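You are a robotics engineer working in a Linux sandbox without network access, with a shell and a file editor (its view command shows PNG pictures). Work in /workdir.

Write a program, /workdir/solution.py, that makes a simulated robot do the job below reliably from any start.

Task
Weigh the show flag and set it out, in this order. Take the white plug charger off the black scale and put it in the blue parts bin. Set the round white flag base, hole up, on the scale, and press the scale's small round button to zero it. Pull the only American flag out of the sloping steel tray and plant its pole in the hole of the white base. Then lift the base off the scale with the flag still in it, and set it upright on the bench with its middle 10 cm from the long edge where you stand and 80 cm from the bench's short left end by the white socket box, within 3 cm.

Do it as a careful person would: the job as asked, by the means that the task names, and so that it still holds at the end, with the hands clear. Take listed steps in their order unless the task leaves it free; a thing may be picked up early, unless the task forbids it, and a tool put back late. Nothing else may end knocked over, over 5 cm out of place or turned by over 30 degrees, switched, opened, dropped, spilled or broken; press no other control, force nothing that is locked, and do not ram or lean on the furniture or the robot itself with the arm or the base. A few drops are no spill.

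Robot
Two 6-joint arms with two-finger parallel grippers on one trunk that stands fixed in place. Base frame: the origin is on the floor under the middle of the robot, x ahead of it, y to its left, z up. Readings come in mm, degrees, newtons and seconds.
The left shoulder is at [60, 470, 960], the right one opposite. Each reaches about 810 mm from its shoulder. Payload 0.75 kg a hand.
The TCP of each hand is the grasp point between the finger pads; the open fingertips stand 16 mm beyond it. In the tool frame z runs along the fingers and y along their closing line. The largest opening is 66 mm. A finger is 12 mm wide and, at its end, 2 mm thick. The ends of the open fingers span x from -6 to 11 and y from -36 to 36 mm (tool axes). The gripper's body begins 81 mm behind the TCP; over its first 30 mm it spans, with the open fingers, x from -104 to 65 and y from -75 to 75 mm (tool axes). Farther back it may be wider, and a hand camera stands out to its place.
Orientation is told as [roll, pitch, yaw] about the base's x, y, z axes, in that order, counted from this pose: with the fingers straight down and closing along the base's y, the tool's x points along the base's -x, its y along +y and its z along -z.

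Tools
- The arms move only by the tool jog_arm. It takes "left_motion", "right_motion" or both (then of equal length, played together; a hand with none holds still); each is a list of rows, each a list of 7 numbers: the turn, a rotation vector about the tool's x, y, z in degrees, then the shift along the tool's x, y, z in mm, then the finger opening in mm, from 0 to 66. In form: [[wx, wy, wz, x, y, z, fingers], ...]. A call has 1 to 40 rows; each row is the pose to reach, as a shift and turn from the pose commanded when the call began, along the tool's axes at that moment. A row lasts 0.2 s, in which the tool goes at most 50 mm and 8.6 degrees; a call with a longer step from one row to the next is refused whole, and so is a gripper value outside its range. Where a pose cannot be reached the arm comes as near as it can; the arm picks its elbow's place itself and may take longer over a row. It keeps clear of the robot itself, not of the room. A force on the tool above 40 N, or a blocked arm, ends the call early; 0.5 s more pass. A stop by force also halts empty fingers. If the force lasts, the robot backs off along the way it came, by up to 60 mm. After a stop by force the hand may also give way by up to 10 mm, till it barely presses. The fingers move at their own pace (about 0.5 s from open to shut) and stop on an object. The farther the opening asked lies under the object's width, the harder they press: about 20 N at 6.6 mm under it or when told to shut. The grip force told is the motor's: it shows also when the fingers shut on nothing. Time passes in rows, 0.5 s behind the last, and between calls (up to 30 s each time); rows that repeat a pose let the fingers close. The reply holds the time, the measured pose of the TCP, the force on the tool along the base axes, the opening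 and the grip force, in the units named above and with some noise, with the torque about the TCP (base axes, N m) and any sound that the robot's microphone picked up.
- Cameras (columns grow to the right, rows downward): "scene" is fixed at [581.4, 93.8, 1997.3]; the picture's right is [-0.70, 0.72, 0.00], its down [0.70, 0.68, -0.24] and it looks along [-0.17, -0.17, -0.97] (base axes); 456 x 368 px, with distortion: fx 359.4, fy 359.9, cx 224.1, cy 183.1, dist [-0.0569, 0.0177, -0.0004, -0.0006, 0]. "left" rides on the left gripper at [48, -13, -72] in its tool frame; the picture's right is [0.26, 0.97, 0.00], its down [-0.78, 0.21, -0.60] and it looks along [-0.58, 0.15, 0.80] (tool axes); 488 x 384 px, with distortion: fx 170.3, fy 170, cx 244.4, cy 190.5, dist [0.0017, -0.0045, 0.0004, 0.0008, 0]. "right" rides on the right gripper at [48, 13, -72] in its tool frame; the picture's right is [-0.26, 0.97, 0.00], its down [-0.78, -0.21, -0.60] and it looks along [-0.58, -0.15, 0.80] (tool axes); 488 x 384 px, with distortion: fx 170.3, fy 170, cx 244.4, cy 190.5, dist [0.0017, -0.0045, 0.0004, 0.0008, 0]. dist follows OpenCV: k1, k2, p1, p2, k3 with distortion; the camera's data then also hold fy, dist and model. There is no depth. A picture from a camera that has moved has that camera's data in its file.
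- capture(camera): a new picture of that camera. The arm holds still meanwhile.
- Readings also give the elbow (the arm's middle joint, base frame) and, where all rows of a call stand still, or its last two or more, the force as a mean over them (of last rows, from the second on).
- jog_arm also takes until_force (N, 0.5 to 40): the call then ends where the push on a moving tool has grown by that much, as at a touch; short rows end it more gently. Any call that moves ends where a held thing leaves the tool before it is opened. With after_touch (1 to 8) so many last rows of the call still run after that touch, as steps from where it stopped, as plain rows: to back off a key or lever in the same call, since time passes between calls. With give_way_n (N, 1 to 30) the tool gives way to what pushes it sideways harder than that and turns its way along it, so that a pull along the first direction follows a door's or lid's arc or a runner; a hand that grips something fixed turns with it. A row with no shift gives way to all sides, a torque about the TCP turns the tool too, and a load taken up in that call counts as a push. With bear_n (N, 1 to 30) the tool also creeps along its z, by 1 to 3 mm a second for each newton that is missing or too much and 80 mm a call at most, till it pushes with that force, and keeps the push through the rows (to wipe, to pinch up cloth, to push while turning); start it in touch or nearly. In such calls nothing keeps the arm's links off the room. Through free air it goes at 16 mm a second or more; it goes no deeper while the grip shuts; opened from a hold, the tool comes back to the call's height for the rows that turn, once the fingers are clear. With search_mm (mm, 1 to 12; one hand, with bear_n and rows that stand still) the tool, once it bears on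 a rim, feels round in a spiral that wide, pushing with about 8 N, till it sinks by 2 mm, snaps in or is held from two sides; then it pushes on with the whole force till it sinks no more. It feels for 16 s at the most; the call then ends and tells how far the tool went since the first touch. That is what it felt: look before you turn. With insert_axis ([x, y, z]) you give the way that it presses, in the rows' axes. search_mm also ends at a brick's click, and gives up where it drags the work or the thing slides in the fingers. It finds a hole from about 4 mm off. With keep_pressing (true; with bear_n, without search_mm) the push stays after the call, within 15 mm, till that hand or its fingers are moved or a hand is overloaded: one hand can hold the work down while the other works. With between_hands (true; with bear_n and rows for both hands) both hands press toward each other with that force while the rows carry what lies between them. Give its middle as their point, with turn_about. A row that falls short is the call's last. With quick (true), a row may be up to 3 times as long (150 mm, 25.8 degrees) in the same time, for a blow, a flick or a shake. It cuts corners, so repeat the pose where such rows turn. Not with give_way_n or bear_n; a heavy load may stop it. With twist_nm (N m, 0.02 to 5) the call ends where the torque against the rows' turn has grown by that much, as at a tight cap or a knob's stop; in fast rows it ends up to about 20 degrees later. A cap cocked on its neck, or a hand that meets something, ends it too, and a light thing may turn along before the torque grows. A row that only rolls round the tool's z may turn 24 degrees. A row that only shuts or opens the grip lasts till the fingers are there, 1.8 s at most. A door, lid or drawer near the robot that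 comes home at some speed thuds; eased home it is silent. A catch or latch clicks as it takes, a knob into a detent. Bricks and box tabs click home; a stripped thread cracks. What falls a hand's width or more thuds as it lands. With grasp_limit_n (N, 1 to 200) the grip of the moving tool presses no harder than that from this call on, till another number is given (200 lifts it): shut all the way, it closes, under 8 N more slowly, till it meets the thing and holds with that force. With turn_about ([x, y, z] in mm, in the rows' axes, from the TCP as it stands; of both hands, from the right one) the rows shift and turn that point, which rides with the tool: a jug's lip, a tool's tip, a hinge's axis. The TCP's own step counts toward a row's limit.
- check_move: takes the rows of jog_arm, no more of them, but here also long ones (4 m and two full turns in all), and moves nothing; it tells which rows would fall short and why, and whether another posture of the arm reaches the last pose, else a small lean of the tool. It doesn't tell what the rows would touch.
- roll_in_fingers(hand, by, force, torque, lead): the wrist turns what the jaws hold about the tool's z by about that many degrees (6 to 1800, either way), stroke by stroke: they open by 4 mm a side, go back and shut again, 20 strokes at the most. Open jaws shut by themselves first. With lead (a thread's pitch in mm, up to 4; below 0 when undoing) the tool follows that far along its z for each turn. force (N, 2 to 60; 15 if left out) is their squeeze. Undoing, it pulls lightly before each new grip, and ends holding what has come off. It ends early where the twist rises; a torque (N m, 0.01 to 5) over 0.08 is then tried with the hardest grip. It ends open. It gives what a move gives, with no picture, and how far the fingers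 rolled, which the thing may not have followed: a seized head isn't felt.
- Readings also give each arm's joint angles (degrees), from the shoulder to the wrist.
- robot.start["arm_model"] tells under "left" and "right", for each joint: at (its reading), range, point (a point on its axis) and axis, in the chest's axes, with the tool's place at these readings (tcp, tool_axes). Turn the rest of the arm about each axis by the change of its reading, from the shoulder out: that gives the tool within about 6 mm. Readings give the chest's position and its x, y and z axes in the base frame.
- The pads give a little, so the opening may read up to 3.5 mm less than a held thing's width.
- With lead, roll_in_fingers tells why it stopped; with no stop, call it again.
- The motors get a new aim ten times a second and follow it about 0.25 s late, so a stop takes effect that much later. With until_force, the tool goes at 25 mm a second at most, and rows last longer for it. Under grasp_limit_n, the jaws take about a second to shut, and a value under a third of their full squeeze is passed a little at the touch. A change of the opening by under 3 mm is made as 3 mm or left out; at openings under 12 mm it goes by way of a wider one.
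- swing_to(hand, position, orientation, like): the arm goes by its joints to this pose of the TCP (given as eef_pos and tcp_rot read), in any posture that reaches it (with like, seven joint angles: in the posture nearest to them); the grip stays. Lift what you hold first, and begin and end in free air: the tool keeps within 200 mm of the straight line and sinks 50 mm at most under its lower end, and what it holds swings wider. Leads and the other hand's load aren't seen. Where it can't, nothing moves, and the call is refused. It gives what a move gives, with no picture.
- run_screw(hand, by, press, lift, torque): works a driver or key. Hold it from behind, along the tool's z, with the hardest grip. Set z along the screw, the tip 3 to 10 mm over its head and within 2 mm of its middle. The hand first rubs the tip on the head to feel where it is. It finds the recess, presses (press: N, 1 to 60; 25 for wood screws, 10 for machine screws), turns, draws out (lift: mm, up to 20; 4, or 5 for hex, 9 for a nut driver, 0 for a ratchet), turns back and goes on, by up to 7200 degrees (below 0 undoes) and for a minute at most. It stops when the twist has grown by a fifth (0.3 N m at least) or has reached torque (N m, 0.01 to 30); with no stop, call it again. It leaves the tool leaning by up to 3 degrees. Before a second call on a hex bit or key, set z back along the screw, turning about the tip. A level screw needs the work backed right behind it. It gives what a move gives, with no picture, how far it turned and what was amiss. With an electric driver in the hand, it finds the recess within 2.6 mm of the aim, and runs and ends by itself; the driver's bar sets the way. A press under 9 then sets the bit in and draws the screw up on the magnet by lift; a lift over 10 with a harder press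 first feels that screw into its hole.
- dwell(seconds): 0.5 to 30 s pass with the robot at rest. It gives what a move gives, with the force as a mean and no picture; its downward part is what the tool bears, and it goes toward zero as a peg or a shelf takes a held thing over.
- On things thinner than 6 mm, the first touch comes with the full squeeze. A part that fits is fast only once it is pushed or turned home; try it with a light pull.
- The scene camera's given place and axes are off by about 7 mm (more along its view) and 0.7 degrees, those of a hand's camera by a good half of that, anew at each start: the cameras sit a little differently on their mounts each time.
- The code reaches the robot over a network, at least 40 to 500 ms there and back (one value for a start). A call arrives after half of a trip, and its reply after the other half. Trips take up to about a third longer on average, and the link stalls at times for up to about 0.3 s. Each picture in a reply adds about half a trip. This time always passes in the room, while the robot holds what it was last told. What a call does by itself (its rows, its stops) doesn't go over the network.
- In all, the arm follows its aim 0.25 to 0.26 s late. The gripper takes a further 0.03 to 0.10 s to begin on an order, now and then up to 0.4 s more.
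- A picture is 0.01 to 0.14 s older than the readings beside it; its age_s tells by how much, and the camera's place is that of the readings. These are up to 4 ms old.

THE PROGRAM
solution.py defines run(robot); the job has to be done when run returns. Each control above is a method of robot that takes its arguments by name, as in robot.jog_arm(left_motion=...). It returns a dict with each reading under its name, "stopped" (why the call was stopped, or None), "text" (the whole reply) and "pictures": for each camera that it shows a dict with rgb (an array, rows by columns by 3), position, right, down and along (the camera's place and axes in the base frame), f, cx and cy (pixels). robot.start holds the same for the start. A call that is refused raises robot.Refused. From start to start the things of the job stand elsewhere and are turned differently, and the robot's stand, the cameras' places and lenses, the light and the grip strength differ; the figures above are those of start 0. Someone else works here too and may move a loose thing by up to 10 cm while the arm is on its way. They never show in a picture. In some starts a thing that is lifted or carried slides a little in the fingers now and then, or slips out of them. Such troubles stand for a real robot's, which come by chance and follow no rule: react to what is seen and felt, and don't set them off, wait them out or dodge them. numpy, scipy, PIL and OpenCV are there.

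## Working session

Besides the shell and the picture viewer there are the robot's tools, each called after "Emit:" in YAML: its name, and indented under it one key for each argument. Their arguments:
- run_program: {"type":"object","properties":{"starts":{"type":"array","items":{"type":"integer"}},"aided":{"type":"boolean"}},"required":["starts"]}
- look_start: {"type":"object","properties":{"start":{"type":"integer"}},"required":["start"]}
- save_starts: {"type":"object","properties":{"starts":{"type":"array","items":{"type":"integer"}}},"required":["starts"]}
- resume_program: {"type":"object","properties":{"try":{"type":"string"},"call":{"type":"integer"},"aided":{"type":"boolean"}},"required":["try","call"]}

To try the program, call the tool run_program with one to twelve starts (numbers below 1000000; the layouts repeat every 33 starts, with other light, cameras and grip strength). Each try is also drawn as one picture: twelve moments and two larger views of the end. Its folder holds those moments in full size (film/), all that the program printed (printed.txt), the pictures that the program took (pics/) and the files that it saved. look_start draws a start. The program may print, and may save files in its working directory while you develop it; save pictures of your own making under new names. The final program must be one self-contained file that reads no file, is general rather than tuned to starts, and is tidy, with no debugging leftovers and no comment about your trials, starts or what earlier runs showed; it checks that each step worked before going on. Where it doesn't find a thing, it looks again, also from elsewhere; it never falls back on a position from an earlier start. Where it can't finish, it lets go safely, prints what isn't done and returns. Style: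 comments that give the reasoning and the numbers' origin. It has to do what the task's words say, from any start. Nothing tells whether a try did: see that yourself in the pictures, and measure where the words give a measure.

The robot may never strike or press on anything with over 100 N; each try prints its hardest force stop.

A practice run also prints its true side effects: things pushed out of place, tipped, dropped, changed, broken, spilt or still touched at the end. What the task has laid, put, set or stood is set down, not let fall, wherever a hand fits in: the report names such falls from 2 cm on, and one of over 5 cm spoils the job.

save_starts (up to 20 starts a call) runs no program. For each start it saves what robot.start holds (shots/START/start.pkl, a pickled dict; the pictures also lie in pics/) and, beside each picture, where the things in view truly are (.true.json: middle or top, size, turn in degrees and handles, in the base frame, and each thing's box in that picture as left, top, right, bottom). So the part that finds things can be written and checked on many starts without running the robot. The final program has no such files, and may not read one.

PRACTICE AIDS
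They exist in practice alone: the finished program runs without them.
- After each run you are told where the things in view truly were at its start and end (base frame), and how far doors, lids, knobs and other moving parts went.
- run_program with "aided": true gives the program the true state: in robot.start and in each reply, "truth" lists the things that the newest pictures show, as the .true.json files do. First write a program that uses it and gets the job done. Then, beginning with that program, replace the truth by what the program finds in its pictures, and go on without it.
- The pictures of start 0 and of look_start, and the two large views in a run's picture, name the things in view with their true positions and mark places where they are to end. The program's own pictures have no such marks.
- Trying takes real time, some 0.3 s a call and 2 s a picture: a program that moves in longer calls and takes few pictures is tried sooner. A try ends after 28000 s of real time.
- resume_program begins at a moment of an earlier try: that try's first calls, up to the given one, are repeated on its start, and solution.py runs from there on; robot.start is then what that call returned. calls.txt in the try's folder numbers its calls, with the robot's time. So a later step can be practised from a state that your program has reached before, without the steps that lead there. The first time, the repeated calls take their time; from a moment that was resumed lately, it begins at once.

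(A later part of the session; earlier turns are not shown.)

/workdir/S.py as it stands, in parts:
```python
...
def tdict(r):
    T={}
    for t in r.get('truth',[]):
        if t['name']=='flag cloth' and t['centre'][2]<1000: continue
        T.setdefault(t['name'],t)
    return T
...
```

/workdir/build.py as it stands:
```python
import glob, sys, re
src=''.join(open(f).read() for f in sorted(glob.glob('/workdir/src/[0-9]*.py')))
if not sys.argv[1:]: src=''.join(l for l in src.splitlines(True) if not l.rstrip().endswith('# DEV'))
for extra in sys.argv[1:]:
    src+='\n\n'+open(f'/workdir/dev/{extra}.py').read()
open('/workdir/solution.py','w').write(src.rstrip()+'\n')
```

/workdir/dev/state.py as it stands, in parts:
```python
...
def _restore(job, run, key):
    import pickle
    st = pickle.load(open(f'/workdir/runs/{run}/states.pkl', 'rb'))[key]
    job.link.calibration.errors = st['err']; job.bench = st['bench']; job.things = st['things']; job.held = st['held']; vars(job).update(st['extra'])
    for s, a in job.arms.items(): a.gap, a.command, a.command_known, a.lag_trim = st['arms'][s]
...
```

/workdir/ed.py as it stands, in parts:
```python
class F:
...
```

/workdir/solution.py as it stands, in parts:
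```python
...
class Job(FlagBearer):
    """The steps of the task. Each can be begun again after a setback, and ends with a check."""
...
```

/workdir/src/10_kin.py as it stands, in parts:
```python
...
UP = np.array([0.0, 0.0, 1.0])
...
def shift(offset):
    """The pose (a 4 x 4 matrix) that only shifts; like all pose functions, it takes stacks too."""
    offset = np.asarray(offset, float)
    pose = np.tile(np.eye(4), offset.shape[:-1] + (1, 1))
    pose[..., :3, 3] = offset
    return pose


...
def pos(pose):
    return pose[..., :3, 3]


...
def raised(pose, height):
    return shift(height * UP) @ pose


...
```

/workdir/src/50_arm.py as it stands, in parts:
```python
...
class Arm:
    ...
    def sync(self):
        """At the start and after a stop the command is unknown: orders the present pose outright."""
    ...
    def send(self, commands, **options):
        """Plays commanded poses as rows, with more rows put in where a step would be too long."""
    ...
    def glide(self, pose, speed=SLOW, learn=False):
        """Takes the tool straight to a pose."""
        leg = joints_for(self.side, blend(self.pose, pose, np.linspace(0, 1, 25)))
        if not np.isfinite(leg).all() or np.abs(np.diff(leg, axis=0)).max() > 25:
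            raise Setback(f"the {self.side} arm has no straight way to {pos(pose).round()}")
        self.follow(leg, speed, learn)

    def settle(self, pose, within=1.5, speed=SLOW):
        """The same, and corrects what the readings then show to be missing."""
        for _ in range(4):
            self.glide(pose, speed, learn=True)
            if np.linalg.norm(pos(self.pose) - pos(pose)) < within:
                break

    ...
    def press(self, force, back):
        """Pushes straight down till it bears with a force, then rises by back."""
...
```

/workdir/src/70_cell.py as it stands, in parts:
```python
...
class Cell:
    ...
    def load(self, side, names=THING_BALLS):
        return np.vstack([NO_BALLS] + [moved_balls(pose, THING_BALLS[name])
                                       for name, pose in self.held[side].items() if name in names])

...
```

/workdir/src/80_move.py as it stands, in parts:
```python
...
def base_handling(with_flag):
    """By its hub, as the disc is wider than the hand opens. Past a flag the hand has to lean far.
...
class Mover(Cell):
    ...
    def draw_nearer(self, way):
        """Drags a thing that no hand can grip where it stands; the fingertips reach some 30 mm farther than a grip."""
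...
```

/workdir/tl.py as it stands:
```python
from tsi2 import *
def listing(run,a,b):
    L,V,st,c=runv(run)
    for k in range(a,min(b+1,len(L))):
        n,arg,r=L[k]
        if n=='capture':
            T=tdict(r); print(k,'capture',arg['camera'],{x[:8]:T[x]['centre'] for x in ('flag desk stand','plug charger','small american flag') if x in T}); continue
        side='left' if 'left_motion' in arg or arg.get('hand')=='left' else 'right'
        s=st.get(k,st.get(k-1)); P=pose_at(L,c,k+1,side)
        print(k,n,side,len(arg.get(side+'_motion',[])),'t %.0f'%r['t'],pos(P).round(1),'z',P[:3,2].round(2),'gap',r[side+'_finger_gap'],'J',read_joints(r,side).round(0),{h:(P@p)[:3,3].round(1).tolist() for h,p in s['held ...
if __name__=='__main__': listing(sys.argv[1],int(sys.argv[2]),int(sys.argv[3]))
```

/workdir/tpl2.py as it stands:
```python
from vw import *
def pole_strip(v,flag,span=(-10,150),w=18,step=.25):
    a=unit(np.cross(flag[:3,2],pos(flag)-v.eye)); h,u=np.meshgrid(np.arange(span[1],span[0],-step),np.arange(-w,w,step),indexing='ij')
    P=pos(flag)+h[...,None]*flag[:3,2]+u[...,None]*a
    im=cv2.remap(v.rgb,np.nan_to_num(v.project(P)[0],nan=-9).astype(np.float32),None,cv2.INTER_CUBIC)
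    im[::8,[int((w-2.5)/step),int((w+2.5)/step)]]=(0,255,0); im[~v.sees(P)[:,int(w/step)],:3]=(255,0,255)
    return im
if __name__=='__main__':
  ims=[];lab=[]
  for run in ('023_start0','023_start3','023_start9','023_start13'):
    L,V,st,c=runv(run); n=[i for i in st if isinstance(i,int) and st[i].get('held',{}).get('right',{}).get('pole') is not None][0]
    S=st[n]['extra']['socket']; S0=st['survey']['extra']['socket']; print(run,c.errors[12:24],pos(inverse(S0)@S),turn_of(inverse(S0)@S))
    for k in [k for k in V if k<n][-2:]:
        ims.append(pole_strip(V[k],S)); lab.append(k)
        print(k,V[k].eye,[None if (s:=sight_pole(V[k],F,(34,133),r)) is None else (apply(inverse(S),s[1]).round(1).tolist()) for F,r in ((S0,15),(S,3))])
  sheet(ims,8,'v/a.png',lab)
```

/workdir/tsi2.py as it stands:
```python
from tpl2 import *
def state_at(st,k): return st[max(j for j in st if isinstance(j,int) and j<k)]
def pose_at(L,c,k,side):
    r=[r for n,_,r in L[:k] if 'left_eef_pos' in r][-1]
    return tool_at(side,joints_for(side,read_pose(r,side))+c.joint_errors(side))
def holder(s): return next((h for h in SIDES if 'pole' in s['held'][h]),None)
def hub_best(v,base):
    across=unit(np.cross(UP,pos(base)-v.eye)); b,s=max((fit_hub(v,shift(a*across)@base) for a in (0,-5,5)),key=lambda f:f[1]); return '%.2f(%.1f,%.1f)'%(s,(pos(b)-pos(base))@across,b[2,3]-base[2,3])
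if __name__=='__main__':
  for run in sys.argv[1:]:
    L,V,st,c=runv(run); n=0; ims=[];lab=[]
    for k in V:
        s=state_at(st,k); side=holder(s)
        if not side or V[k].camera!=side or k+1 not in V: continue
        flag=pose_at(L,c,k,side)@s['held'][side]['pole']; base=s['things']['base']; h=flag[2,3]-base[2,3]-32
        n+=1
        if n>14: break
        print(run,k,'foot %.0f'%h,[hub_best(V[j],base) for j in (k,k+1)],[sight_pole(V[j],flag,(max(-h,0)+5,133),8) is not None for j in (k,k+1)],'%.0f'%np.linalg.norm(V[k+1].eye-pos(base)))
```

```bash
cd /workdir; cat dev/t10.py; sed -n 1,140p src/20_world.py
```

```text
def run(robot):
    job = Job(robot); _restore(job, '027_start17', 209)
    for a in job.arms.values(): a.command_known = False
    job.recover()
    print(job.persist(job.set_out), job.persist(job.clear_hands))
# ---------------------------------------------------------------------------------------------
# Shapes: the robot as balls, the room as boxes. Sizes were measured in the hand cameras' pictures.
# ---------------------------------------------------------------------------------------------

BENCH_TOP = 790.0
BENCH_SIZE = np.array([750.0, 1370.0])      # between the outer sides of its white edging
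GOAL = np.array([100.0, -800.0, 0.0])       # the task's measures, from the bench's near left corner
TRAY = shift([206, -1100, 184]) @ turn("x", 13)     # from that corner: the socket in the tray's face

# A thing's own axes start in the middle of its underside, with z up.
SCALE_HEIGHT = 18.0
PAN, BUTTON, DISPLAY = np.array([[18, 0, 18.0], [-86.5, -56, 21], [-86, 0, 18]])
HUB_HEIGHT, HOLE_WIDTH, HOLE_DEPTH = 32.0, 6.0, 25.0
CHARGER_WIDTH = 36.0        # its prongs show poorly, so room is left for them at both ends of its x
# The flag's axes start at the pole's foot, with z along the pole and the cloth toward x.
POLE_LENGTH, POLE_WIDTH, SOCKET_DEPTH, CLOTH_START = 278.0, 4.6, 28.0, 148.0

# Each ball is x, y, z and radius in tool axes. A finger's y counts outward from its pad.
FINGER_BALLS = np.array([
    [-1, 1, 12, 4], [5, 1, 12, 4], [-1, 4, 0, 6], [7, 4, 0, 6], [0, 8, -14, 9], [8, 8, -14, 9],
    [1, 12, -29, 12], [10, 12, -29, 12], [1, 15, -45, 14], [13, 15, -45, 14], [-1, 15, -60, 14],
    [20, 15, -60, 14], [5, 14, -74, 16.0]])
HAND_BALLS = np.array([
    [-8, -52, -102, 26], [-8, -18, -104, 28], [-8, 18, -104, 28], [-8, 52, -102, 26],     # rails
    [-4, 0, -138, 32], [0, 0, -170, 32], [30, 0, -96, 18],                                # wrist
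    [-50, 0, -124, 22], [-84, -9, -110, 25], [-84, 9, -110, 25.0]])                       # top block
CAMERA_BALL = {"left": [53, -13, -80, 15], "right": [53, 13, -80, 15]}
# Along the forearm from the wrist, and along the upper arm from the elbow: share of the way, radius.
FOREARM_BALLS = np.array([[0, 36], [.11, 34], [.22, 34], [.33, 34], [.45, 28], [.56, 28], [.67, 28],
                          [.8, 42], [1, 52]])
UPPER_ARM_BALLS = np.array([[.2, 45], [.4, 45], [.6, 45], [.8, 50], [1, 55]])
NO_BALLS = np.zeros((0, 4))


def ball_row(first, last, radius, count):
    return np.c_[np.linspace(first, last, count), np.full(count, float(radius))]


def moved_balls(pose, balls):
    centres = apply(pose, balls[:, :3])
    return np.concatenate([centres, np.broadcast_to(balls[:, 3:], centres.shape[:-1] + (1,))], -1)


def arm_balls(side, joints, gap, load=NO_BALLS):
    """The balls of an arm, and of what it holds (load, in tool axes), at these joint angles."""
    elbow, wrist, tool = links(side, joints)
    finger = FINGER_BALLS + [0, gap / 2, 0, 0]
    parts = [moved_balls(tool, np.vstack([finger, finger * [1, -1, 1, 1], HAND_BALLS,
                                          CAMERA_BALL[side], load]))]
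    for first, last, balls in ((wrist, elbow, FOREARM_BALLS), (elbow, SHOULDER[side], UPPER_ARM_BALLS)):
        centres = first[..., None, :] + balls[:, :1] * (last - first)[..., None, :]
        parts.append(np.concatenate([centres, np.broadcast_to(balls[:, 1:], centres.shape[:-1] + (1,))], -1))
    return np.concatenate(parts, -2)


def box(pose, x, y, z, rounding=0.0, soft=False):
    """A box that spans the ranges x, y and z of a pose's axes, with rounded edges.

    A soft one never counts as nearer than 10 mm: it is avoided, but brushed if there is no other way.
    """
    low, high = np.array([x, y, z], float).T
    halves = np.maximum((high - low) / 2 - rounding, 0)
    return inverse(pose @ shift((low + high) / 2)), halves, rounding, 10 if soft else -np.inf


def furniture_boxes(bench):
    """The bench with the tray bolted to it, and the space taken by what stands about on it."""
    tray = bench @ TRAY
    tip = tray @ shift([-146, 151, 0])
    slab = (-50, 4)                             # 45 thick, and some room for error in its place
    return [
        box(bench, (0, 750), (-1370, 0), (-300, 0)),
        box(bench, (-25, 310), (-1600, -1020), (0, 110)),               # the tray's legs
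        box(tray, (-237, 86), (-420, 60), slab, 5),                     # its face
        box(tip @ turn("z", -17), (0, 222), (-90, 5), slab, 5),         # its pointed upper end
        box(tip @ turn("z", 25.5), (-100, 0), (-70, 5), slab, 5),
        box(tray, (-237, -150), (40, 112), slab, 5),
        box(tray, (78, 88), (-420, 36), (0, 22)),                       # its far lip
        box(tray, (-36, 12), (-300, -88), (0, 72)),                     # the pins stuck in it
        box(bench, (395, 750), (-1370, 0), (0, 45)),                    # the back row of things
        box(bench, (405, 465), (-720, -630), (0, 105)),                 # ... with a block of needles
        box(bench, (-20, 520), (-175, 100), (0, 290)),                  # bottle, socket box, other flag
        box(bench, (-5, 155), (-350, -190), (-80, 55), 40),             # bowl
        box(bench, (240, 490), (-405, -175), (-80, 70), 40),            # turntable
        box(np.eye(4), (-300, 170), (-700, 700), (600, 835)),           # the robot's own base plate
    ]


def thing_boxes(name, pose):
    if name == "scale":
        return [box(pose, (-110, 110), (-85, 85), (0, SCALE_HEIGHT))]
    if name == "charger":
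        return [box(pose, (-22, 22), (-18, 18), (0, 24)), box(pose, (-39, 39), (-12, 12), (9, 15))]
    if name == "base":
        return [box(pose, (-34, 34), (-34, 34), (0, 6)), box(pose, (-12, 12), (-12, 12), (0, HUB_HEIGHT))]
    if name == "bin":
        return [box(pose, (-75, 75), (-50, -46), (0, 65)), box(pose, (-75, 75), (46, 50), (0, 65)),
                box(pose, (-75, -70), (-50, 50), (0, 65)), box(pose, (70, 75), (-50, 50), (0, 65)),
                box(pose, (-70, 70), (-46, 46), (0, 14))]               # the floor with loose parts
    if name == "pole":
        return [box(pose, (-3, 3), (-3, 3), (0, POLE_LENGTH), 3)]
    return [box(pose, (0, 50), (-12, 12), (CLOTH_START - 10, 255), 10, soft=True),      # the cloth,
            box(pose, (40, 112), (-45, 45), (108, 205), 25, soft=True)]                 # which droops outward


THING_BALLS = {
    "charger": np.array([[x, y, 12, radius] for y in (-6, 6)
                         for x, radius in ((-33, 6), (-11, 13), (0, 13), (11, 13), (33, 6))], float),
    "base": np.array([[30 * np.cos(a), 30 * np.sin(a), 5, 6] for a in np.arange(10) * np.pi / 5]),
    "pole": ball_row([0, 0, 4], [0, 0, POLE_LENGTH], 4, 18),
    "cloth": np.array([[30, 0, 165, 22], [25, 0, 220, 22], [70, 0, 145, 28], [70, 0, 190, 25],
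                       [95, 28, 122, 20], [95, -28, 150, 20.0]]),
}


class Space:
    """The obstacles that one arm has to keep clear of, with its finger gap and what it holds."""

    def __init__(self, side, gap, boxes, balls=NO_BALLS, load=NO_BALLS):
        self.side, self.gap, self.balls, self.load = side, gap, balls, load
        self.frames, self.halves, self.roundings, self.floors = (np.array(part) for part in zip(*boxes))

    def gaps(self, balls):
        """The distances from each box, and from the other arm as a whole, to some balls."""
        outside = np.maximum(np.abs(apply(self.frames, balls[:, :3])) - self.halves[:, None], 0)
        to_boxes = np.sqrt(np.einsum("bnk,bnk->bn", outside, outside)) - self.roundings[:, None]
        to_arm = (cdist(balls[:, :3], self.balls[:, :3]) - self.balls[:, 3]).min(1, initial=1e3)
        return np.vstack([to_boxes, to_arm]) - balls[:, 3]

    def distances(self, joints):
        """For each row of joint angles, the distance to each obstacle; -inf if out of range.

        The shoulder counts as one, and with it the line above it: with the wrist near that, the arm loses its way.
        """
        rows = np.reshape(joints, (-1, 6))
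        result = np.full((len(rows), len(self.frames) + 2), -np.inf)
        usable = np.flatnonzero(in_range(rows))
        for first in range(0, len(usable), 100):
            part = usable[first:first + 100]
            balls = arm_balls(self.side, rows[part], self.gap, self.load)
```

```bash
cd /workdir; sed -n 140,270p src/20_world.py; cat src/10_kin.py
```

```text
            balls = arm_balls(self.side, rows[part], self.gap, self.load)
            apart = self.gaps(balls.reshape(-1, 4)).reshape(-1, *balls.shape[:2]).min(2).T
            result[part, :-1] = np.maximum(apart, [*self.floors, -np.inf])
            result[part, -1] = np.minimum(wrist_reach(rows[part]) - 60,
                                          np.linalg.norm(balls[:, 0, :3] - SHOULDER[self.side], axis=1) - 150)
        return result.reshape(np.shape(joints)[:-1] + result.shape[1:])

    def in_sight(self, eye, target, size):
        """Whether no obstacle hides a place, leaving aside what lies within its size of it."""
        points = target + np.arange(size, np.linalg.norm(eye - target), 6)[:, None] * unit(eye - target)
        return not len(points) or self.gaps(np.c_[points, np.full(len(points), 4)]).min() > 0

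    def clearance(self, joints):
        return self.distances(joints).min(-1)

    def strain(self, poses, least=1.0):
        """How awkward each tool pose is: about 1 for each near obstacle or nearly straight joint.

        It is infinite out of reach, and with less than the least clearance.
        """
        joints = joints_for(self.side, poses)
        apart = self.distances(joints)
        free = apart.min(-1) >= least
        q = np.moveaxis(joints, -1, 0)
        posture = (np.exp((JOINT_LOW[2] - q[2]) / 12) + np.exp((JOINT_LOW[4] - q[4]) / 10)
                   + (q[3] / 170) ** 4 + (q[5] / 170) ** 4)
        return np.where(free, np.exp(-np.maximum(apart, 0) / 10).sum(-1) + posture, np.inf)

    def line_strain(self, poses, away, least=1.0):
        """The worst strain on the straight ways from the poses to where a shift puts them."""
        strain = self.strain(poses, least)
        away = np.broadcast_to(away, poses.shape[:-2] + (3,))
        for share in (0.15, 0.4, 0.7, 1.0):
            free = np.isfinite(strain)
            strain[free] = np.maximum(strain[free], self.strain(shift(share * away[free]) @ poses[free], least))
        return strain

    def approach_strain(self, poses, distance):
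        """The same for coming straight along the fingers."""
        return self.line_strain(poses, -distance * poses[..., :3, 2])


# ---------------------------------------------------------------------------------------------
# Finding a way
# ---------------------------------------------------------------------------------------------

def find_path(first, last, low, high, lever, clearance, margin, rounds=600):
    """Corners of a free way between two states, by two random trees that grow together; or None.

    lever turns each coordinate into mm of travel. The margin tapers off toward an end that itself
    lies nearer than that to an obstacle.
    """
    rng = np.random.default_rng(0)
    ends = np.array([first, last], float)
    slack = np.minimum(clearance(ends), margin) - 0.5
    if not np.isfinite(slack).all():
        return None

    def distance(a, b):
        return np.linalg.norm((a - b) * lever, axis=-1)

    def reach(a, b):
        """How far one gets from a toward b, and whether that is all the way."""
        states = np.linspace(a, b, int(distance(a, b) / 10) + 2)
        needed = np.minimum(margin, (slack + 0.1 * distance(states[:, None], ends)).min(1))
        blocked = np.flatnonzero(clearance(states) < needed)
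        return (states[max(blocked[0] - 2, 0)], False) if len(blocked) else (b, True)

    def grow(tree, target, limit):
        nearest = int(np.argmin(distance(np.array([node for node, _ in tree]), target)))
        node = tree[nearest][0]
        share = min(1.0, limit / max(distance(node, target), 1e-9))
        state, arrived = reach(node, node + share * (target - node))
        if arrived or distance(state, node) > 5:
            tree.append((state, nearest))
        return arrived

    def branch(tree):
        states, index = [], len(tree) - 1
        while index is not None:
            state, index = tree[index]
            states.append(state)
        return states

    if reach(*ends)[1]:
        return ends
    trees = [(ends[0], None)], [(ends[1], None)]
    for count in range(rounds):
        mine, theirs = trees[count % 2], trees[1 - count % 2]
        spread = (60 + 2 * count) / lever       # search near the straight way first
        between = ends[0] + rng.uniform() * (ends[1] - ends[0])
        size = len(mine)
        grow(mine, np.clip(between + spread * rng.normal(size=len(lever)), low, high), 200)
        if len(mine) > size and grow(theirs, mine[-1][0], np.inf):
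            path = branch(trees[0])[::-1] + branch(trees[1])[1:]
            corners, at = [path[0]], 0
            while at < len(path) - 1:           # cut every corner that can be cut
                at = next(k for k in range(len(path) - 1, at, -1) if k == at + 1 or reach(path[at], path[k])[1])
                corners.append(path[at])
            return np.array(corners)
    return None


def joint_path(space, first, last, margin):
    """A free way between two postures as a list of legs (rows of joint angles), or None."""
    corners = find_path(first, last, JOINT_LOW, JOINT_HIGH, JOINT_LEVER, space.clearance, margin)
    if corners is None:
        return None
    return [np.linspace(a, b, 30) for a, b in zip(corners, corners[1:])]


def upright_path(space, first, last, margin, ceiling):
    """The like between two tool poses, below a ceiling and with no more lean than lies between them."""
    lean = Rotation.align_vectors([UP], [first[:3, :3] @ last[2, :3]])[0].as_rotvec(degrees=True)
    heading = shift(-pos(first)) @ first
    swing = turn_of(last @ inverse(swivel(lean) @ heading))[2]

    def joints(states):     # x, y, z, the turn about the vertical, and the share of the lean
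        return joints_for(space.side, shift(states[:, :3]) @ turn("z", states[:, 3]) @ swivel(states[:, 4:] * lean) @ heading)

    low, high = np.array([200, -900, BENCH_TOP, -120, 0]), np.array([850, 900, ceiling, 120, 1])
    corners = find_path(np.r_[pos(first), 0, 0], np.r_[pos(last), swing, 1], low, high,
                        np.array([1, 1, 1, 4, 1 + 4 * np.linalg.norm(lean)]),
                        lambda states: space.clearance(joints(states)), margin)
    if corners is None:
        return None
    return [joints(np.linspace(a, b, 60)) for a, b in zip(corners, corners[1:])]


import itertools
from dataclasses import dataclass, replace

import cv2
import numpy as np
from scipy.ndimage import maximum_filter
from scipy.optimize import least_squares
from scipy.spatial.distance import cdist
from scipy.spatial.transform import Rotation

# Lengths are in mm and angles in degrees, in the robot's base frame unless a comment says otherwise.
SIDES = ("left", "right")
OTHER = {"left": "right", "right": "left"}
UP = np.array([0.0, 0.0, 1.0])


class Setback(Exception):
    """Something did not go as planned: a move was stopped, a thing slipped, or it is not where it was."""


# ---------------------------------------------------------------------------------------------
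# Poses and the arms' kinematics
# ---------------------------------------------------------------------------------------------

# Link lengths, joint senses and ranges as robot.start["arm_model"] gives them.
SHOULDER = {"left": np.array([60.0, 470.0, 960.0]), "right": np.array([60.0, -470.0, 960.0])}
SENSE = {"left": np.array([-1, 1, 1, -1, 1, -1.0]), "right": np.ones(6)}
UPPER_ARM, FOREARM, HAND = np.array([59.55, 0.0, 300.0]), 300.0, 199.8
# The ranges used for planning keep 6 degrees off the joints' ends, and keep the elbow and the wrist
# bent: stretched out, either one is singular and the arm no longer follows a straight line.
JOINT_LOW = np.array([-110, -95, 36, -168, 14, -168.0])
JOINT_HIGH = np.array([110, 64, 165, 168, 120, 168.0])
# About how far the hand's outer parts travel for one degree of each joint, in mm.
JOINT_LEVER = np.array([10, 10, 7, 3, 3.5, 2.0])


def unit(v):
    v = np.asarray(v, float)
    return v / np.linalg.norm(v, axis=-1, keepdims=True)


def wrap(degrees, period=360):
    return (degrees + period / 2) % period - period / 2


def bearing(v):
    """The direction of a vector on the floor plan, from x toward y."""
    return np.degrees(np.arctan2(v[..., 1], v[..., 0]))


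def shift(offset):
    """The pose (a 4 x 4 matrix) that only shifts; like all pose functions, it takes stacks too."""
    offset = np.asarray(offset, float)
    pose = np.tile(np.eye(4), offset.shape[:-1] + (1, 1))
    pose[..., :3, 3] = offset
    return pose


def turn(axis, degrees):
    """The pose that only turns, about the axis "x", "y" or "z"."""
    angle = np.radians(degrees)
    i, j = {"x": (1, 2), "y": (2, 0), "z": (0, 1)}[axis]
    pose = np.tile(np.eye(4), np.shape(angle) + (1, 1))
    pose[..., i, i] = pose[..., j, j] = np.cos(angle)
    pose[..., j, i], pose[..., i, j] = np.sin(angle), -np.sin(angle)
    return pose


def swivel(rotation_vector):
    """The pose that only turns, by a rotation vector in degrees."""
    rotation_vector = np.asarray(rotation_vector, float)
    pose = np.tile(np.eye(4), rotation_vector.shape[:-1] + (1, 1))
    pose[..., :3, :3] = Rotation.from_rotvec(rotation_vector, degrees=True).as_matrix()
    return pose


def turn_of(pose):
    """The rotation vector of a pose, in degrees."""
    return Rotation.from_matrix(pose[..., :3, :3]).as_rotvec(degrees=True)


def pos(pose):
    return pose[..., :3, 3]


def apply(pose, points):
    """Points (n x 3) given in a pose's own axes, in the axes that the pose is given in."""
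    return np.asarray(points, float) @ np.swapaxes(pose[..., :3, :3], -1, -2) + pos(pose)[..., None, :]


def inverse(pose):
    return np.linalg.inv(pose)


def aim(azimuth, tilt, roll=0.0):
    """A tool whose fingers lean by tilt from straight down toward azimuth.

    With no roll the fingers close along a level line and the hand's camera is on the underside.
    """
    return turn("z", azimuth) @ turn("y", 180.0 - np.asarray(tilt)) @ turn("z", roll)


def backed(pose, distance):
    """A tool pose drawn back along its fingers."""
    return pose @ shift([0, 0, -distance])


def raised(pose, height):
    return shift(height * UP) @ pose


def blend(first, last, shares):
    """Poses on the straight way from one pose to another."""
    shares = np.asarray(shares, float)[:, None]
    poses = first @ swivel(shares * turn_of(inverse(first) @ last))
    poses[:, :3, 3] = pos(first) + shares * (pos(last) - pos(first))
    return poses


def links(side, joints):
    """The elbow's place, the wrist's place and the tool's pose at these joint angles."""
    q = np.moveaxis(np.asarray(joints, float), -1, 0)
    elbow = shift(SHOULDER[side]) @ turn("z", q[0]) @ turn("y", q[1]) @ shift(UPPER_ARM)
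    wrist = elbow @ turn("y", q[2]) @ shift(FOREARM * UP)
    tool = wrist @ turn("z", q[3]) @ turn("y", q[4]) @ turn("z", q[5]) @ shift(HAND * UP)
    return pos(elbow), pos(wrist), tool


def tool_at(side, joints):
    return links(side, joints)[2]


def joints_for(side, pose):
    """The joint angles for a tool pose, elbow up and wrist bent forward; NaN where out of reach."""
    wrist = pos(pose) - HAND * pose[..., :3, 2] - SHOULDER[side]
    upper, crank = np.linalg.norm(UPPER_ARM), np.degrees(np.arctan2(UPPER_ARM[0], UPPER_ARM[2]))
    span = np.linalg.norm(wrist, axis=-1)
    with np.errstate(invalid="ignore"):
        bend = np.degrees(np.arccos((span ** 2 - upper ** 2 - FOREARM ** 2) / (2 * upper * FOREARM)))
        rise = np.degrees(np.arccos((span ** 2 + upper ** 2 - FOREARM ** 2) / (2 * upper * span)))
        waist, elbow = bearing(wrist), bend + crank
        shoulder = np.degrees(np.arccos(wrist[..., 2] / span)) - rise - crank
    hand = turn("y", -shoulder - elbow) @ turn("z", -waist) @ pose
    pitch = np.degrees(np.arccos(np.clip(hand[..., 2, 2], -1, 1)))
    roll = np.degrees(np.arctan2(hand[..., 2, 1], -hand[..., 2, 0]))
    return np.stack([waist, shoulder, elbow, bearing(hand[..., :3, 2]), pitch, roll], -1)


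def wrist_reach(joints):
    """How far the wrist lies before the vertical through the shoulder."""
    shoulder, forearm = np.radians(joints[..., 1]), np.radians(joints[..., 1] + joints[..., 2])
    return UPPER_ARM[0] * np.cos(shoulder) + UPPER_ARM[2] * np.sin(shoulder) + FOREARM * np.sin(forearm)


def in_range(joints):
    return np.all((joints >= JOINT_LOW) & (joints <= JOINT_HIGH), axis=-1)
```

```bash
cd /workdir; cat > /tmp/e1.py <<'EOF'
import sys; sys.path.insert(0,'/workdir')
from ed import F
with F('50_arm.py') as r:
    r('''    def press(self, force, back):
        """Pushes straight down till it bears with a force, then rises by back."""
        self.sync()
        down = -UP @ self.command[:3, :3]
        try:
            self.send([self.command] * 12, bear_n=force, insert_axis=down.tolist())
''','''    def press(self, force, back, wipe=()):
        """Pushes straight down till it bears with a force, wipes through any shifts given, then rises by back."""
        self.sync()
        down = -UP @ self.command[:3, :3]
        try:
            self.send([self.command] * 12 + [shift(offset) @ self.command for offset in wipe],
                      bear_n=force, insert_axis=down.tolist())
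''')
with F('80_move.py') as r:
    r('''        arm.settle(raised(tool, 6), 2)
        self.lost.add(name)
        for pose in (tool, shift(pull) @ tool):
            arm.glide(raised(pose, -4))     # the soft arm then bears with a few newtons
        arm.glide(raised(arm.pose, 40))
''','''        arm.settle(raised(tool, 5), 2)
        self.lost.add(name)
        arm.press(DRAG_N, 45, np.linspace(0 * pull, pull, 24))
''')
EOF
cat ed.py; python /tmp/e1.py
cat > dev/t13.py <<'EOF'
DRAG_N = 4
def run(robot):
    job = Job(robot); _restore(job, '034_start2', 94)
    for a in job.arms.values(): a.command_known = False
    way = base_handling(False)
    for k in range(2):
        job._far = pos(job.things['base'])
        job.draw_nearer(way)
EOF
python build.py state t12 t13 log
```

```text
class F:
    def __init__(s,p): s.p='/workdir/src/'+p; s.s=open(s.p).read()
    def __enter__(s): return s
    def __exit__(s,t,*a):
        if t is None: open(s.p,'w').write(s.s)
    def __call__(s,a,b):
        assert s.s.count(a)==1,(s.s.count(a),a)
        s.s=s.s.replace(a,b)
    def between(s,a,b,new):
        i=s.s.index(a); j=s.s.index(b,i) if b else len(s.s); s.s=s.s[:i]+new+s.s[j:]
```

Emit:
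resume_program:
  try: "034_start2"
  call: 94
  aided: true

```text
start 2: the program ran to its end; ended at 330 s after 35 calls; force stops 0; side effects: none; picture: runs/035_start2/film.png
truly, at the start (base frame, mm): plug charger middle [446.0, 120.0, 820.0], turned 90.0 degrees; parts bin middle [390.0, 308.0, 822.0], turned 102.0 degrees; flag desk stand middle [622.0, -69.0, 806.0], turned 126.0 degrees; kitchen scale pan top [474.0, 100.0, 808.0], turned -90.0 degrees; kitchen scale tare button middle [370.0, 45.0, 809.0], slid to -0.0 (shut 0.0, open 2.0); small american flag middle [539.0, -380.0, 1082.0], turned -57.0 degrees; white stand's hole top [622.0, -69.0, 797.0], turned 126.0 degrees; demo bench top [710.0, 60.0, 790.0], turned 90.0 degrees; flag cloth middle [500.0, -428.0, 1110.0], its own corners [[541.0, -386.0, 1093.0], [463.0, -461.0, 1035.0], [428.0, -397.0, 1094.0], [540.0, -410.0, 1191.0]], 41% lying open; degreaser spray middle [410.0, 650.0, 925.0], turned -70.0 degrees; sponge bowl middle [410.0, 475.0, 815.0], turned 90.0 degrees; washer middle [361.0, 324.0, 795.0], turned -168.0 degrees; nut middle [405.0, 334.0, 798.0], turned -168.0 degrees; bolt middle [393.0, 293.0, 803.0], turned -168.0 degrees
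truly, at the end (base frame, mm): plug charger middle [387.0, 319.0, 814.0], turned 100.0 degrees; parts bin middle [390.0, 308.0, 822.0], turned 102.0 degrees; flag desk stand middle [623.0, -69.0, 806.0], turned 127.0 degrees; kitchen scale pan top [474.0, 100.0, 808.0], turned -90.0 degrees; small american flag middle [539.0, -380.0, 1082.0], turned -57.0 degrees; white stand's hole top [623.0, -69.0, 797.0], turned 127.0 degrees; demo bench top [710.0, 60.0, 790.0], turned 90.0 degrees; kitchen scale middle [456.0, 100.0, 799.0], turned -90.0 degrees; locating pin middle [752.0, 43.0, 845.0], turned 90.0 degrees; locating pin middle [752.0, 61.0, 845.0], turned 90.0 degrees; locating pin middle [752.0, 79.0, 845.0], turned 90.0 degrees; locating pin middle [752.0, 97.0, 845.0], turned 90.0 degrees; pin block middle [770.0, 70.0, 803.0], turned 90.0 degrees; flag desk stand middle [770.0, -150.0, 806.0], turned 90.0 degrees; hex key middle [780.0, 180.0, 792.0], turned 170.0 degrees; folded cleaning cloth middle [750.0, -370.0, 800.0], turned 90.0 degrees
truly, parts that move: kitchen scale tare button slides from 0 (shut) to 2 (open) mm: -0 at the start, -0 to -0 on the way, -0 at the end; turntable plate turns from 0 (shut) to 360 (open) degrees: 0.3 at the start, 0.3 to 0.3 on the way, 0.3 at the end
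   look_for base
DRAG ('base',) right tilt 52 az 0 [-56.11  -9.03   0.  ] got [ 1.3  -0.27  0.  ] yaw 0
   look_for base
DRAG ('base',) right tilt 52 az 0 [-57.41  -8.76   0.  ] got [0.06 0.86 0.  ] yaw 0
calls 35 pics 8 cpu 2
```

```bash
cd /workdir; python tl.py 035_start2 0 20; ls runs/035_start2 runs/035_start2/film runs/035_start2/pics
```

```text
runs/035_start2:
calls.txt
film
film.png
log.pkl
pics
printed.txt
solution.py
states.pkl

runs/035_start2/film:
00_0s.png
01_25s.png
02_47s.png
03_75s.png
04_96s.png
05_122s.png
06_151s.png
07_182s.png
08_215s.png
09_257s.png
10_292s.png
11_330s.png

runs/035_start2/pics:
127_right.json
127_right.png
128_scene.json
128_scene.png
139_right.json
139_right.png
143_left.json
143_left.png
147_right.json
147_right.png
148_scene.json
148_scene.png
158_right.json
158_right.png
160_left.json
160_left.pngTraceback (most recent call last):
  File "/workdir/tl.py", line 11, in <module>
    if __name__=='__main__': listing(sys.argv[1],int(sys.argv[2]),int(sys.argv[3]))
                             ~~~~~~~^^^^^^^^^^^^^^^^^^^^^^^^^^^^^^^^^^^^^^^^^^^^^^^
  File "/workdir/tl.py", line 8, in listing
    side='left' if 'left_motion' in arg or arg.get('hand')=='left' else 'right'
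                   ^^^^^^^^^^^^^^^^^^^^
TypeError: argument of type 'NoneType' is not iterable
```

```bash
cd /workdir; python tl.py 035_start2 1 20; python - <<'EOF'
import pickle
L=pickle.load(open('runs/035_start2/log.pkl','rb'))
for k,(n,a,r) in enumerate(L):
    if a and 'bear_n' in a: print(k, r['text'])
EOF
```

```text
1 swing_to right 0 t 252 [ 243.7 -512.  1216.1] z [ 0.4  -0.13 -0.91] gap 66.0 J [-10. -39.  95.  -0. 100.  -0.] {}
2 jog_arm right 1 t 253 [ 243.7 -512.  1216.2] z [ 0.4  -0.13 -0.91] gap 66.0 J [-10. -39.  95.  -0. 100.  -0.] {}
3 jog_arm right 15 t 257 [ 526.  -350.  1265.3] z [ 0.89 -0.19 -0.41] gap 66.0 J [ 28.  -4.  78. -42.  57.  27.] {}
4 jog_arm right 21 t 262 [589.1 -70.8 853. ] z [ 0.79  0.   -0.62] gap 66.0 J [ 46.  52.  63. -56.  42.  88.] {}
5 capture right {'flag des': [622.0, -69.0, 806.0], 'plug cha': [387.0, 319.0, 814.0], 'small am': [539.0, -380.0, 1082.0]}
6 capture scene {'flag des': [622.0, -69.0, 806.0], 'plug cha': [387.0, 319.0, 814.0], 'small am': [539.0, -380.0, 1082.0]}
7 jog_arm right 1 t 263 [589.4 -68.8 853.7] z [ 0.79  0.01 -0.61] gap 14.2 J [ 46.  52.  62. -56.  42.  88.] {}
8 jog_arm right 9 t 266 [587.9 -69.  816.9] z [ 0.79  0.   -0.62] gap 14.2 J [ 46.  55.  62. -59.  40.  92.] {}
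9 jog_arm right 2 t 267 [588.3 -70.4 816.7] z [ 0.79  0.   -0.62] gap 14.2 J [ 46.  55.  62. -59.  40.  92.] {}
10 jog_arm right 36 t 275 [555.4 -79.8 807.2] z [ 0.83  0.03 -0.56] gap 13.9 J [ 48.  51.  77. -78.  38. 115.] {}
11 jog_arm right 4 t 276 [536.7 -82.5 807.4] z [ 0.79  0.01 -0.61] gap 14.2 J [ 49.  48.  79. -71.  39. 109.] {}
12 swing_to right 0 t 277 [536.6 -82.2 807.8] z [ 0.79  0.01 -0.61] gap 14.2 J [ 50.  48.  79. -71.  39. 110.] {}
13 jog_arm right 1 t 278 [536.7 -82.1 808. ] z [ 0.79  0.01 -0.61] gap 66.0 J [ 50.  48.  79. -71.  40. 110.] {}
14 jog_arm right 12 t 281 [ 588.3  -37.  1035.8] z [ 0.77  0.49 -0.41] gap 66.0 J [ 41.  32.  70. -32.  14.  56.] {}
15 jog_arm right 11 t 284 [517.7 -92.6 888.7] z [ 0.48  0.13 -0.87] gap 66.0 J [ 43.  36.  74. -17.  45.  43.] {}
16 capture right {'flag des': [623.0, -69.0, 806.0], 'plug cha': [387.0, 319.0, 814.0], 'small am': [539.0, -380.0, 1082.0]}
17 swing_to left 0 t 285 [ 242.8  503.8 1219.6] z [ 0.41  0.08 -0.91] gap 45.9 J [ 10. -39.  95.   2. 100.   2.] {}
18 jog_arm left 32 t 292 [546.  -10.5 872.2] z [ 0.19 -0.68 -0.71] gap 45.9 J [-38.  53.  52. -37.  43.  61.] {}
19 capture left {'flag des': [623.0, -69.0, 806.0], 'plug cha': [387.0, 319.0, 814.0], 'small am': [539.0, -380.0, 1082.0]}
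20 jog_arm left 32 t 300 [ 244.9  503.3 1214.6] z [ 0.4   0.07 -0.92] gap 45.9 J [ 10. -39.  95.   2. 100.   2.] {}
10 t: 274.6
left_eef_pos: [244.0, 508.4, 1217.6]
left_tcp_rot: [2.7, -24.1, 8.1]
left_ft_force: [2.2, 0.6, 1.2]
left_wrist_torque: [0.02, -0.08, -0.01]
left_finger_gap: 45.9
left_gripper_force: 0.0
left_joint angles: [-9.6, -38.8, 0.0, 94.6, -2.1, 100.1, -1.7]
left_elbow: [-80.1, 445.9, 1231.1]
right_eef_pos: [559.6, -91.5, 803.5]
right_tcp_rot: [10.5, -53.6, -13.2]
right_ft_force: [22.2, 13.6, 9.1]
right_wrist_torque: [0.13, -0.09, 0.19]
right_finger_gap: 13.9
right_gripper_force: 0.1
right_joint angles: [48.3, 50.8, 0.0, 76.9, -77.5, 38.5, 115.4]
right_elbow: [240.0, -268.1, 1104.1]
right joints allow a turn about the tool's z of: [60.0, -290.0]
chest position: [0.0, 0.1, 960.1]
chest axes: [[1.0, 0.0, 0.0], [0.0, 1.0, -0.0001], [0.0, 0.0001, 1.0]]
28 t: 316.1
left_eef_pos: [243.5, 507.6, 1212.6]
left_tcp_rot: [2.5, -23.2, 8.4]
left_ft_force: [3.5, 1.9, 2.5]
left_wrist_torque: [-0.04, -0.14, -0.07]
left_finger_gap: 45.9
left_gripper_force: 0.1
left_joint angles: [-9.4, -38.9, 0.0, 95.5, -2.1, 100.2, -1.3]
left_elbow: [-80.0, 447.2, 1231.0]
right_eef_pos: [556.3, -93.4, 803.5]
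right_tcp_rot: [7.1, -52.3, -9.7]
right_ft_force: [22.5, 12.7, 10.1]
right_wrist_torque: [0.13, -0.12, 0.19]
right_finger_gap: 14.5
right_gripper_force: 0.1
right_joint angles: [48.3, 50.2, 0.0, 77.1, -74.4, 38.5, 110.8]
right_elbow: [238.9, -268.9, 1106.0]
right joints allow a turn about the tool's z of: [60.0, -280.0]
chest position: [0.0, 0.1, 960.1]
chest axes: [[1.0, 0.0, 0.0], [0.0, 1.0, -0.0001], [0.0, 0.0001, 1.0]]
```

```bash
cd /workdir; cat tfeas.py tfe4.py toff.py; cat tmoved.py | head -40
```

```text
from toff import *
import time
base_job=job_at('031_start30',59)
def sim_bring(job,way,dest):
    out=[]
    for hop in range(4):
        plan=job.plan_transfer(way,dest)
        if not plan:
            side,tool,pull=job.plan_drag(way); job.relocate(way.names[0],shift(pull)@job.things[way.names[0]]); out.append('DRAG %s %s t%.0f'%(side[0],pull[:2].round(),np.degrees(np.arccos(-tool[2,2])))); continue
        side,chosen,place=plan
        guises=job.things[way.names[0]]@way.guises
        ct=job.site_strain(side,chosen,guises,30,True)[:,0]+way.penalties
        cs=job.setting_costs(side,chosen,place)[:,0]; P=place.poses[np.argmin(cs)]
        g=guises[np.argmin(ct)]; old=job.things[way.names[0]]
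        for n in way.names: job.things[n]=P@inverse(g)@job.things[n]
        out.append('%s%.0f+%.0f%s'%(side[0],ct.min(),cs.min(),'' if place.final else '*' if P[2,3]<800 else '^'))
        if place.final: return ' '.join(out)
    raise Setback('loop')
def moved(job,name,rng,scale_ok):
    for _ in range(200):
        a=rng.uniform(0,360); d=rng.uniform(40,100); P=shift([d*np.cos(np.radians(a)),d*np.sin(np.radians(a)),0])@job.things[name]
        q=pos(inverse(job.bench)@P)
        if name=='charger':
            if (np.abs(apply(inverse(job.things['scale']),[pos(P)])[0,:2]-[18,0])<[65,58]).all(): return P
        elif q[0]>45 and job.crowding(P[None],(name,))[0]<np.exp(-8/20): return P
    return job.things[name]
def trial(s,seed):
    rng=np.random.default_rng(seed*100+s); job=base_job; o=layout(s); off=shift([*rng.normal(0,5,2),0]) if seed else np.eye(4)
    o={k:off@v for k,v in o.items()}
    job.bench=o.pop('bench'); fl=o.pop('flag'); job.things=o; job.note_flag(fl); job.setbacks=0
    if seed>1:
        for n in ('charger','base'): job.things[n]=moved(job,n,rng,True)
    res=[]
    try:
        res.append(sim_bring(job,charger_handling(),job.bin_places())); del job.things['charger']
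        res.append(sim_bring(job,base_handling(False),job.pan_places()))
        pl=[job.planting_strain(sd,job.things['base']@pole_grips(LOW_GRIP)).min() for sd in ('right','left')]
        res.append('plant %.0f/%.0f'%tuple(pl))
        if not np.isfinite(pl).any(): raise Setback('plant')
        job.note_flag(raised(shift(pos(job.things['base'])),7)@turn('z',rng.uniform(0,360)))
        res.append(sim_bring(job,base_handling(True),job.goal_places()))
    except Setback as e: res.append('FAIL '+str(e))
    return res
if __name__=='__main__':
    for s in eval(sys.argv[1]):
        for seed in eval(sys.argv[2]):
            t=time.time(); print(s,seed,' | '.join(trial(s,seed)),'%.0fs'%(time.time()-t),flush=True)
from tfeas import *
for s,seed in eval(sys.argv[1]):
    t=time.time(); print(s,seed,' | '.join(trial(s,seed)),'%.0fs'%(time.time()-t),flush=True)
from tsi2 import *
class FakeRobot:
    class Refused(Exception): pass
    def __init__(s,r): s.start=r
def job_at(run,key):
    L,V,st,c=runv(run); s=st[key]
    k=key if isinstance(key,int) else [j for j in st if isinstance(j,int) and st[j] is s][0]
    r=[r for n,_,r in L[:k+1] if 'left_eef_pos' in r][-1]
    job=Job(FakeRobot(r)); job.link.calibration.errors=s['err']; job.bench=s['bench']; job.things=dict(s['things']); job.held={a:dict(b) for a,b in s['held'].items()}; vars(job).update(s['extra'])
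    for sd,a in job.arms.items(): a.gap,a.command,a.command_known,a.lag_trim=s['arms'][sd]
    return job
if __name__=='__main__':
    job=job_at('031_start30',59)
    for n,p in job.things.items(): print(n,pos(p),bearing(p[:3,0]))
    print('bench',pos(job.bench))
    way=charger_handling(); dest=job.bin_places()
    guises=job.things['charger']@way.guises
    for side in SIDES:
        print(side,'take',(job.site_strain(side,way,guises,30,True)+way.penalties[:,None]).min(0).reshape(2,6,2).round(1).tolist())
        print(side,'set',job.setting_costs(side,way,dest).min(0).reshape(2,6,2).round(1).tolist())
    print(len(job.free_spots(way.names)))
    so=job.stopovers(way,dest); print(len(so.poses), np.unique(pos(so.poses),axis=0))
    for side in SIDES: print(side,job.setting_costs(side,way,so).min(0,initial=np.inf).reshape(2,6,2).round(1).tolist())
from tsi2 import *
import glob,os
def moved(run,names=('parts bin','kitchen scale pan')):
    L=pickle.load(open(f'runs/{run}/log.pkl','rb')); last={}
    for k,(n,a,r) in enumerate(L):
        T=tdict(r)
        for nm in names:
            if nm in T:
                p=np.array(T[nm].get('centre',T[nm].get('top')))
                if nm in last and np.linalg.norm(p-last[nm][1])>1.5: print(run,nm,'between',last[nm][0],k,last[nm][1],p)
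                last[nm]=(k,p)
if __name__=='__main__':
    for pat in sys.argv[1:]:
        for d in sorted(glob.glob('runs/'+pat)): moved(os.path.basename(d))
```

```bash
cd /workdir; export OMP_NUM_THREADS=1; cat > tmv2.py <<'EOF'
import glob,os,pickle,numpy as np
from tsi2 import tdict
seen=set()
for d in sorted(glob.glob('runs/0[12345]*')):
    try: L=pickle.load(open(d+'/log.pkl','rb'))
    except Exception: continue
    last={}
    for k,(n,a,r) in enumerate(L):
        try: T=tdict(r)
        except Exception: continue
        tcp=[np.array(r[s+'_eef_pos']) for s in ('left','right') if s+'_eef_pos' in r]
        for nm in ('plug charger','flag desk stand','parts bin','kitchen scale pan'):
            if nm in T:
                p=np.array(T[nm].get('centre',T[nm].get('top')))
                if nm=='flag desk stand' and p[0]>715: continue
                if nm in last:
                    q=last[nm][1]
                    if 25<np.linalg.norm(p-q)<110 and abs(p[2]-q[2])<2 and not last[nm][2]:
                        key=(os.path.basename(d).split('_')[1],nm)
                        if key not in seen: seen.add(key); print(os.path.basename(d),nm,last[nm][0],k,q,p,(p-q)[:2],'%.0f'%np.linalg.norm(p-q))
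                last[nm]=(k,p,False)
        if a and any(np.array(a.get(s+'_motion',[[66]]))[-1][-1]<30 for s in('left','right')):
            for nm in last:
                if tcp and min(np.linalg.norm(t-last[nm][1]) for t in tcp)<60: last[nm]=(last[nm][0],last[nm][1],True)
    del L
EOF
timeout 550 python tmv2.py
```

```text
011_start1 plug charger 116 117 [441. 229. 816.] [462. 200. 816.] [ 21. -29.] 36
019_start9 flag desk stand 316 317 [ 587. -205.  824.] [ 575. -147.  824.] [-12.  58.] 59
023_start13 plug charger 63 64 [ 430. -161.  820.] [ 374. -171.  820.] [-56. -10.] 57
026_start13 flag desk stand 84 85 [ 570. -356.  806.] [ 522. -321.  806.] [-48.  35.] 59
026_start18 plug charger 83 84 [389.  39. 802.] [425.  87. 802.] [36. 48.] 60
027_start28 flag desk stand 86 87 [ 581. -366.  806.] [ 496. -353.  806.] [-85.  13.] 86
029_start12 flag desk stand 85 86 [ 624. -183.  806.] [ 530. -160.  806.] [-94.  23.] 97
029_start6 flag desk stand 85 86 [ 572. -218.  806.] [ 534. -263.  806.] [-38. -45.] 59
031_start25 plug charger 65 66 [533.  20. 820.] [589.   1. 820.] [ 56. -19.] 59
031_start29 flag desk stand 149 150 [ 507. -175.  806.] [ 530. -158.  806.] [23. 17.] 29
031_start29 plug charger 188 189 [487. 140. 814.] [486. 167. 814.] [-1. 27.] 27
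031_start29 parts bin 188 189 [480. 137. 822.] [479. 165. 822.] [-1. 28.] 28
031_start29 kitchen scale pan 188 189 [558. -13. 808.] [561.  35. 808.] [ 3. 48.] 48
031_start32 flag desk stand 81 82 [ 478. -119.  806.] [411. -55. 806.] [-67.  64.] 93
033_start35 plug charger 66 67 [446. 120. 820.] [533. 104. 820.] [ 87. -16.] 88
033_start35 flag desk stand 113 114 [528.  52. 845.] [471.  98. 846.] [-57.  46.] 73
034_start17 flag desk stand 101 102 [ 617. -126.  806.] [565. -80. 806.] [-52.  46.] 69
```

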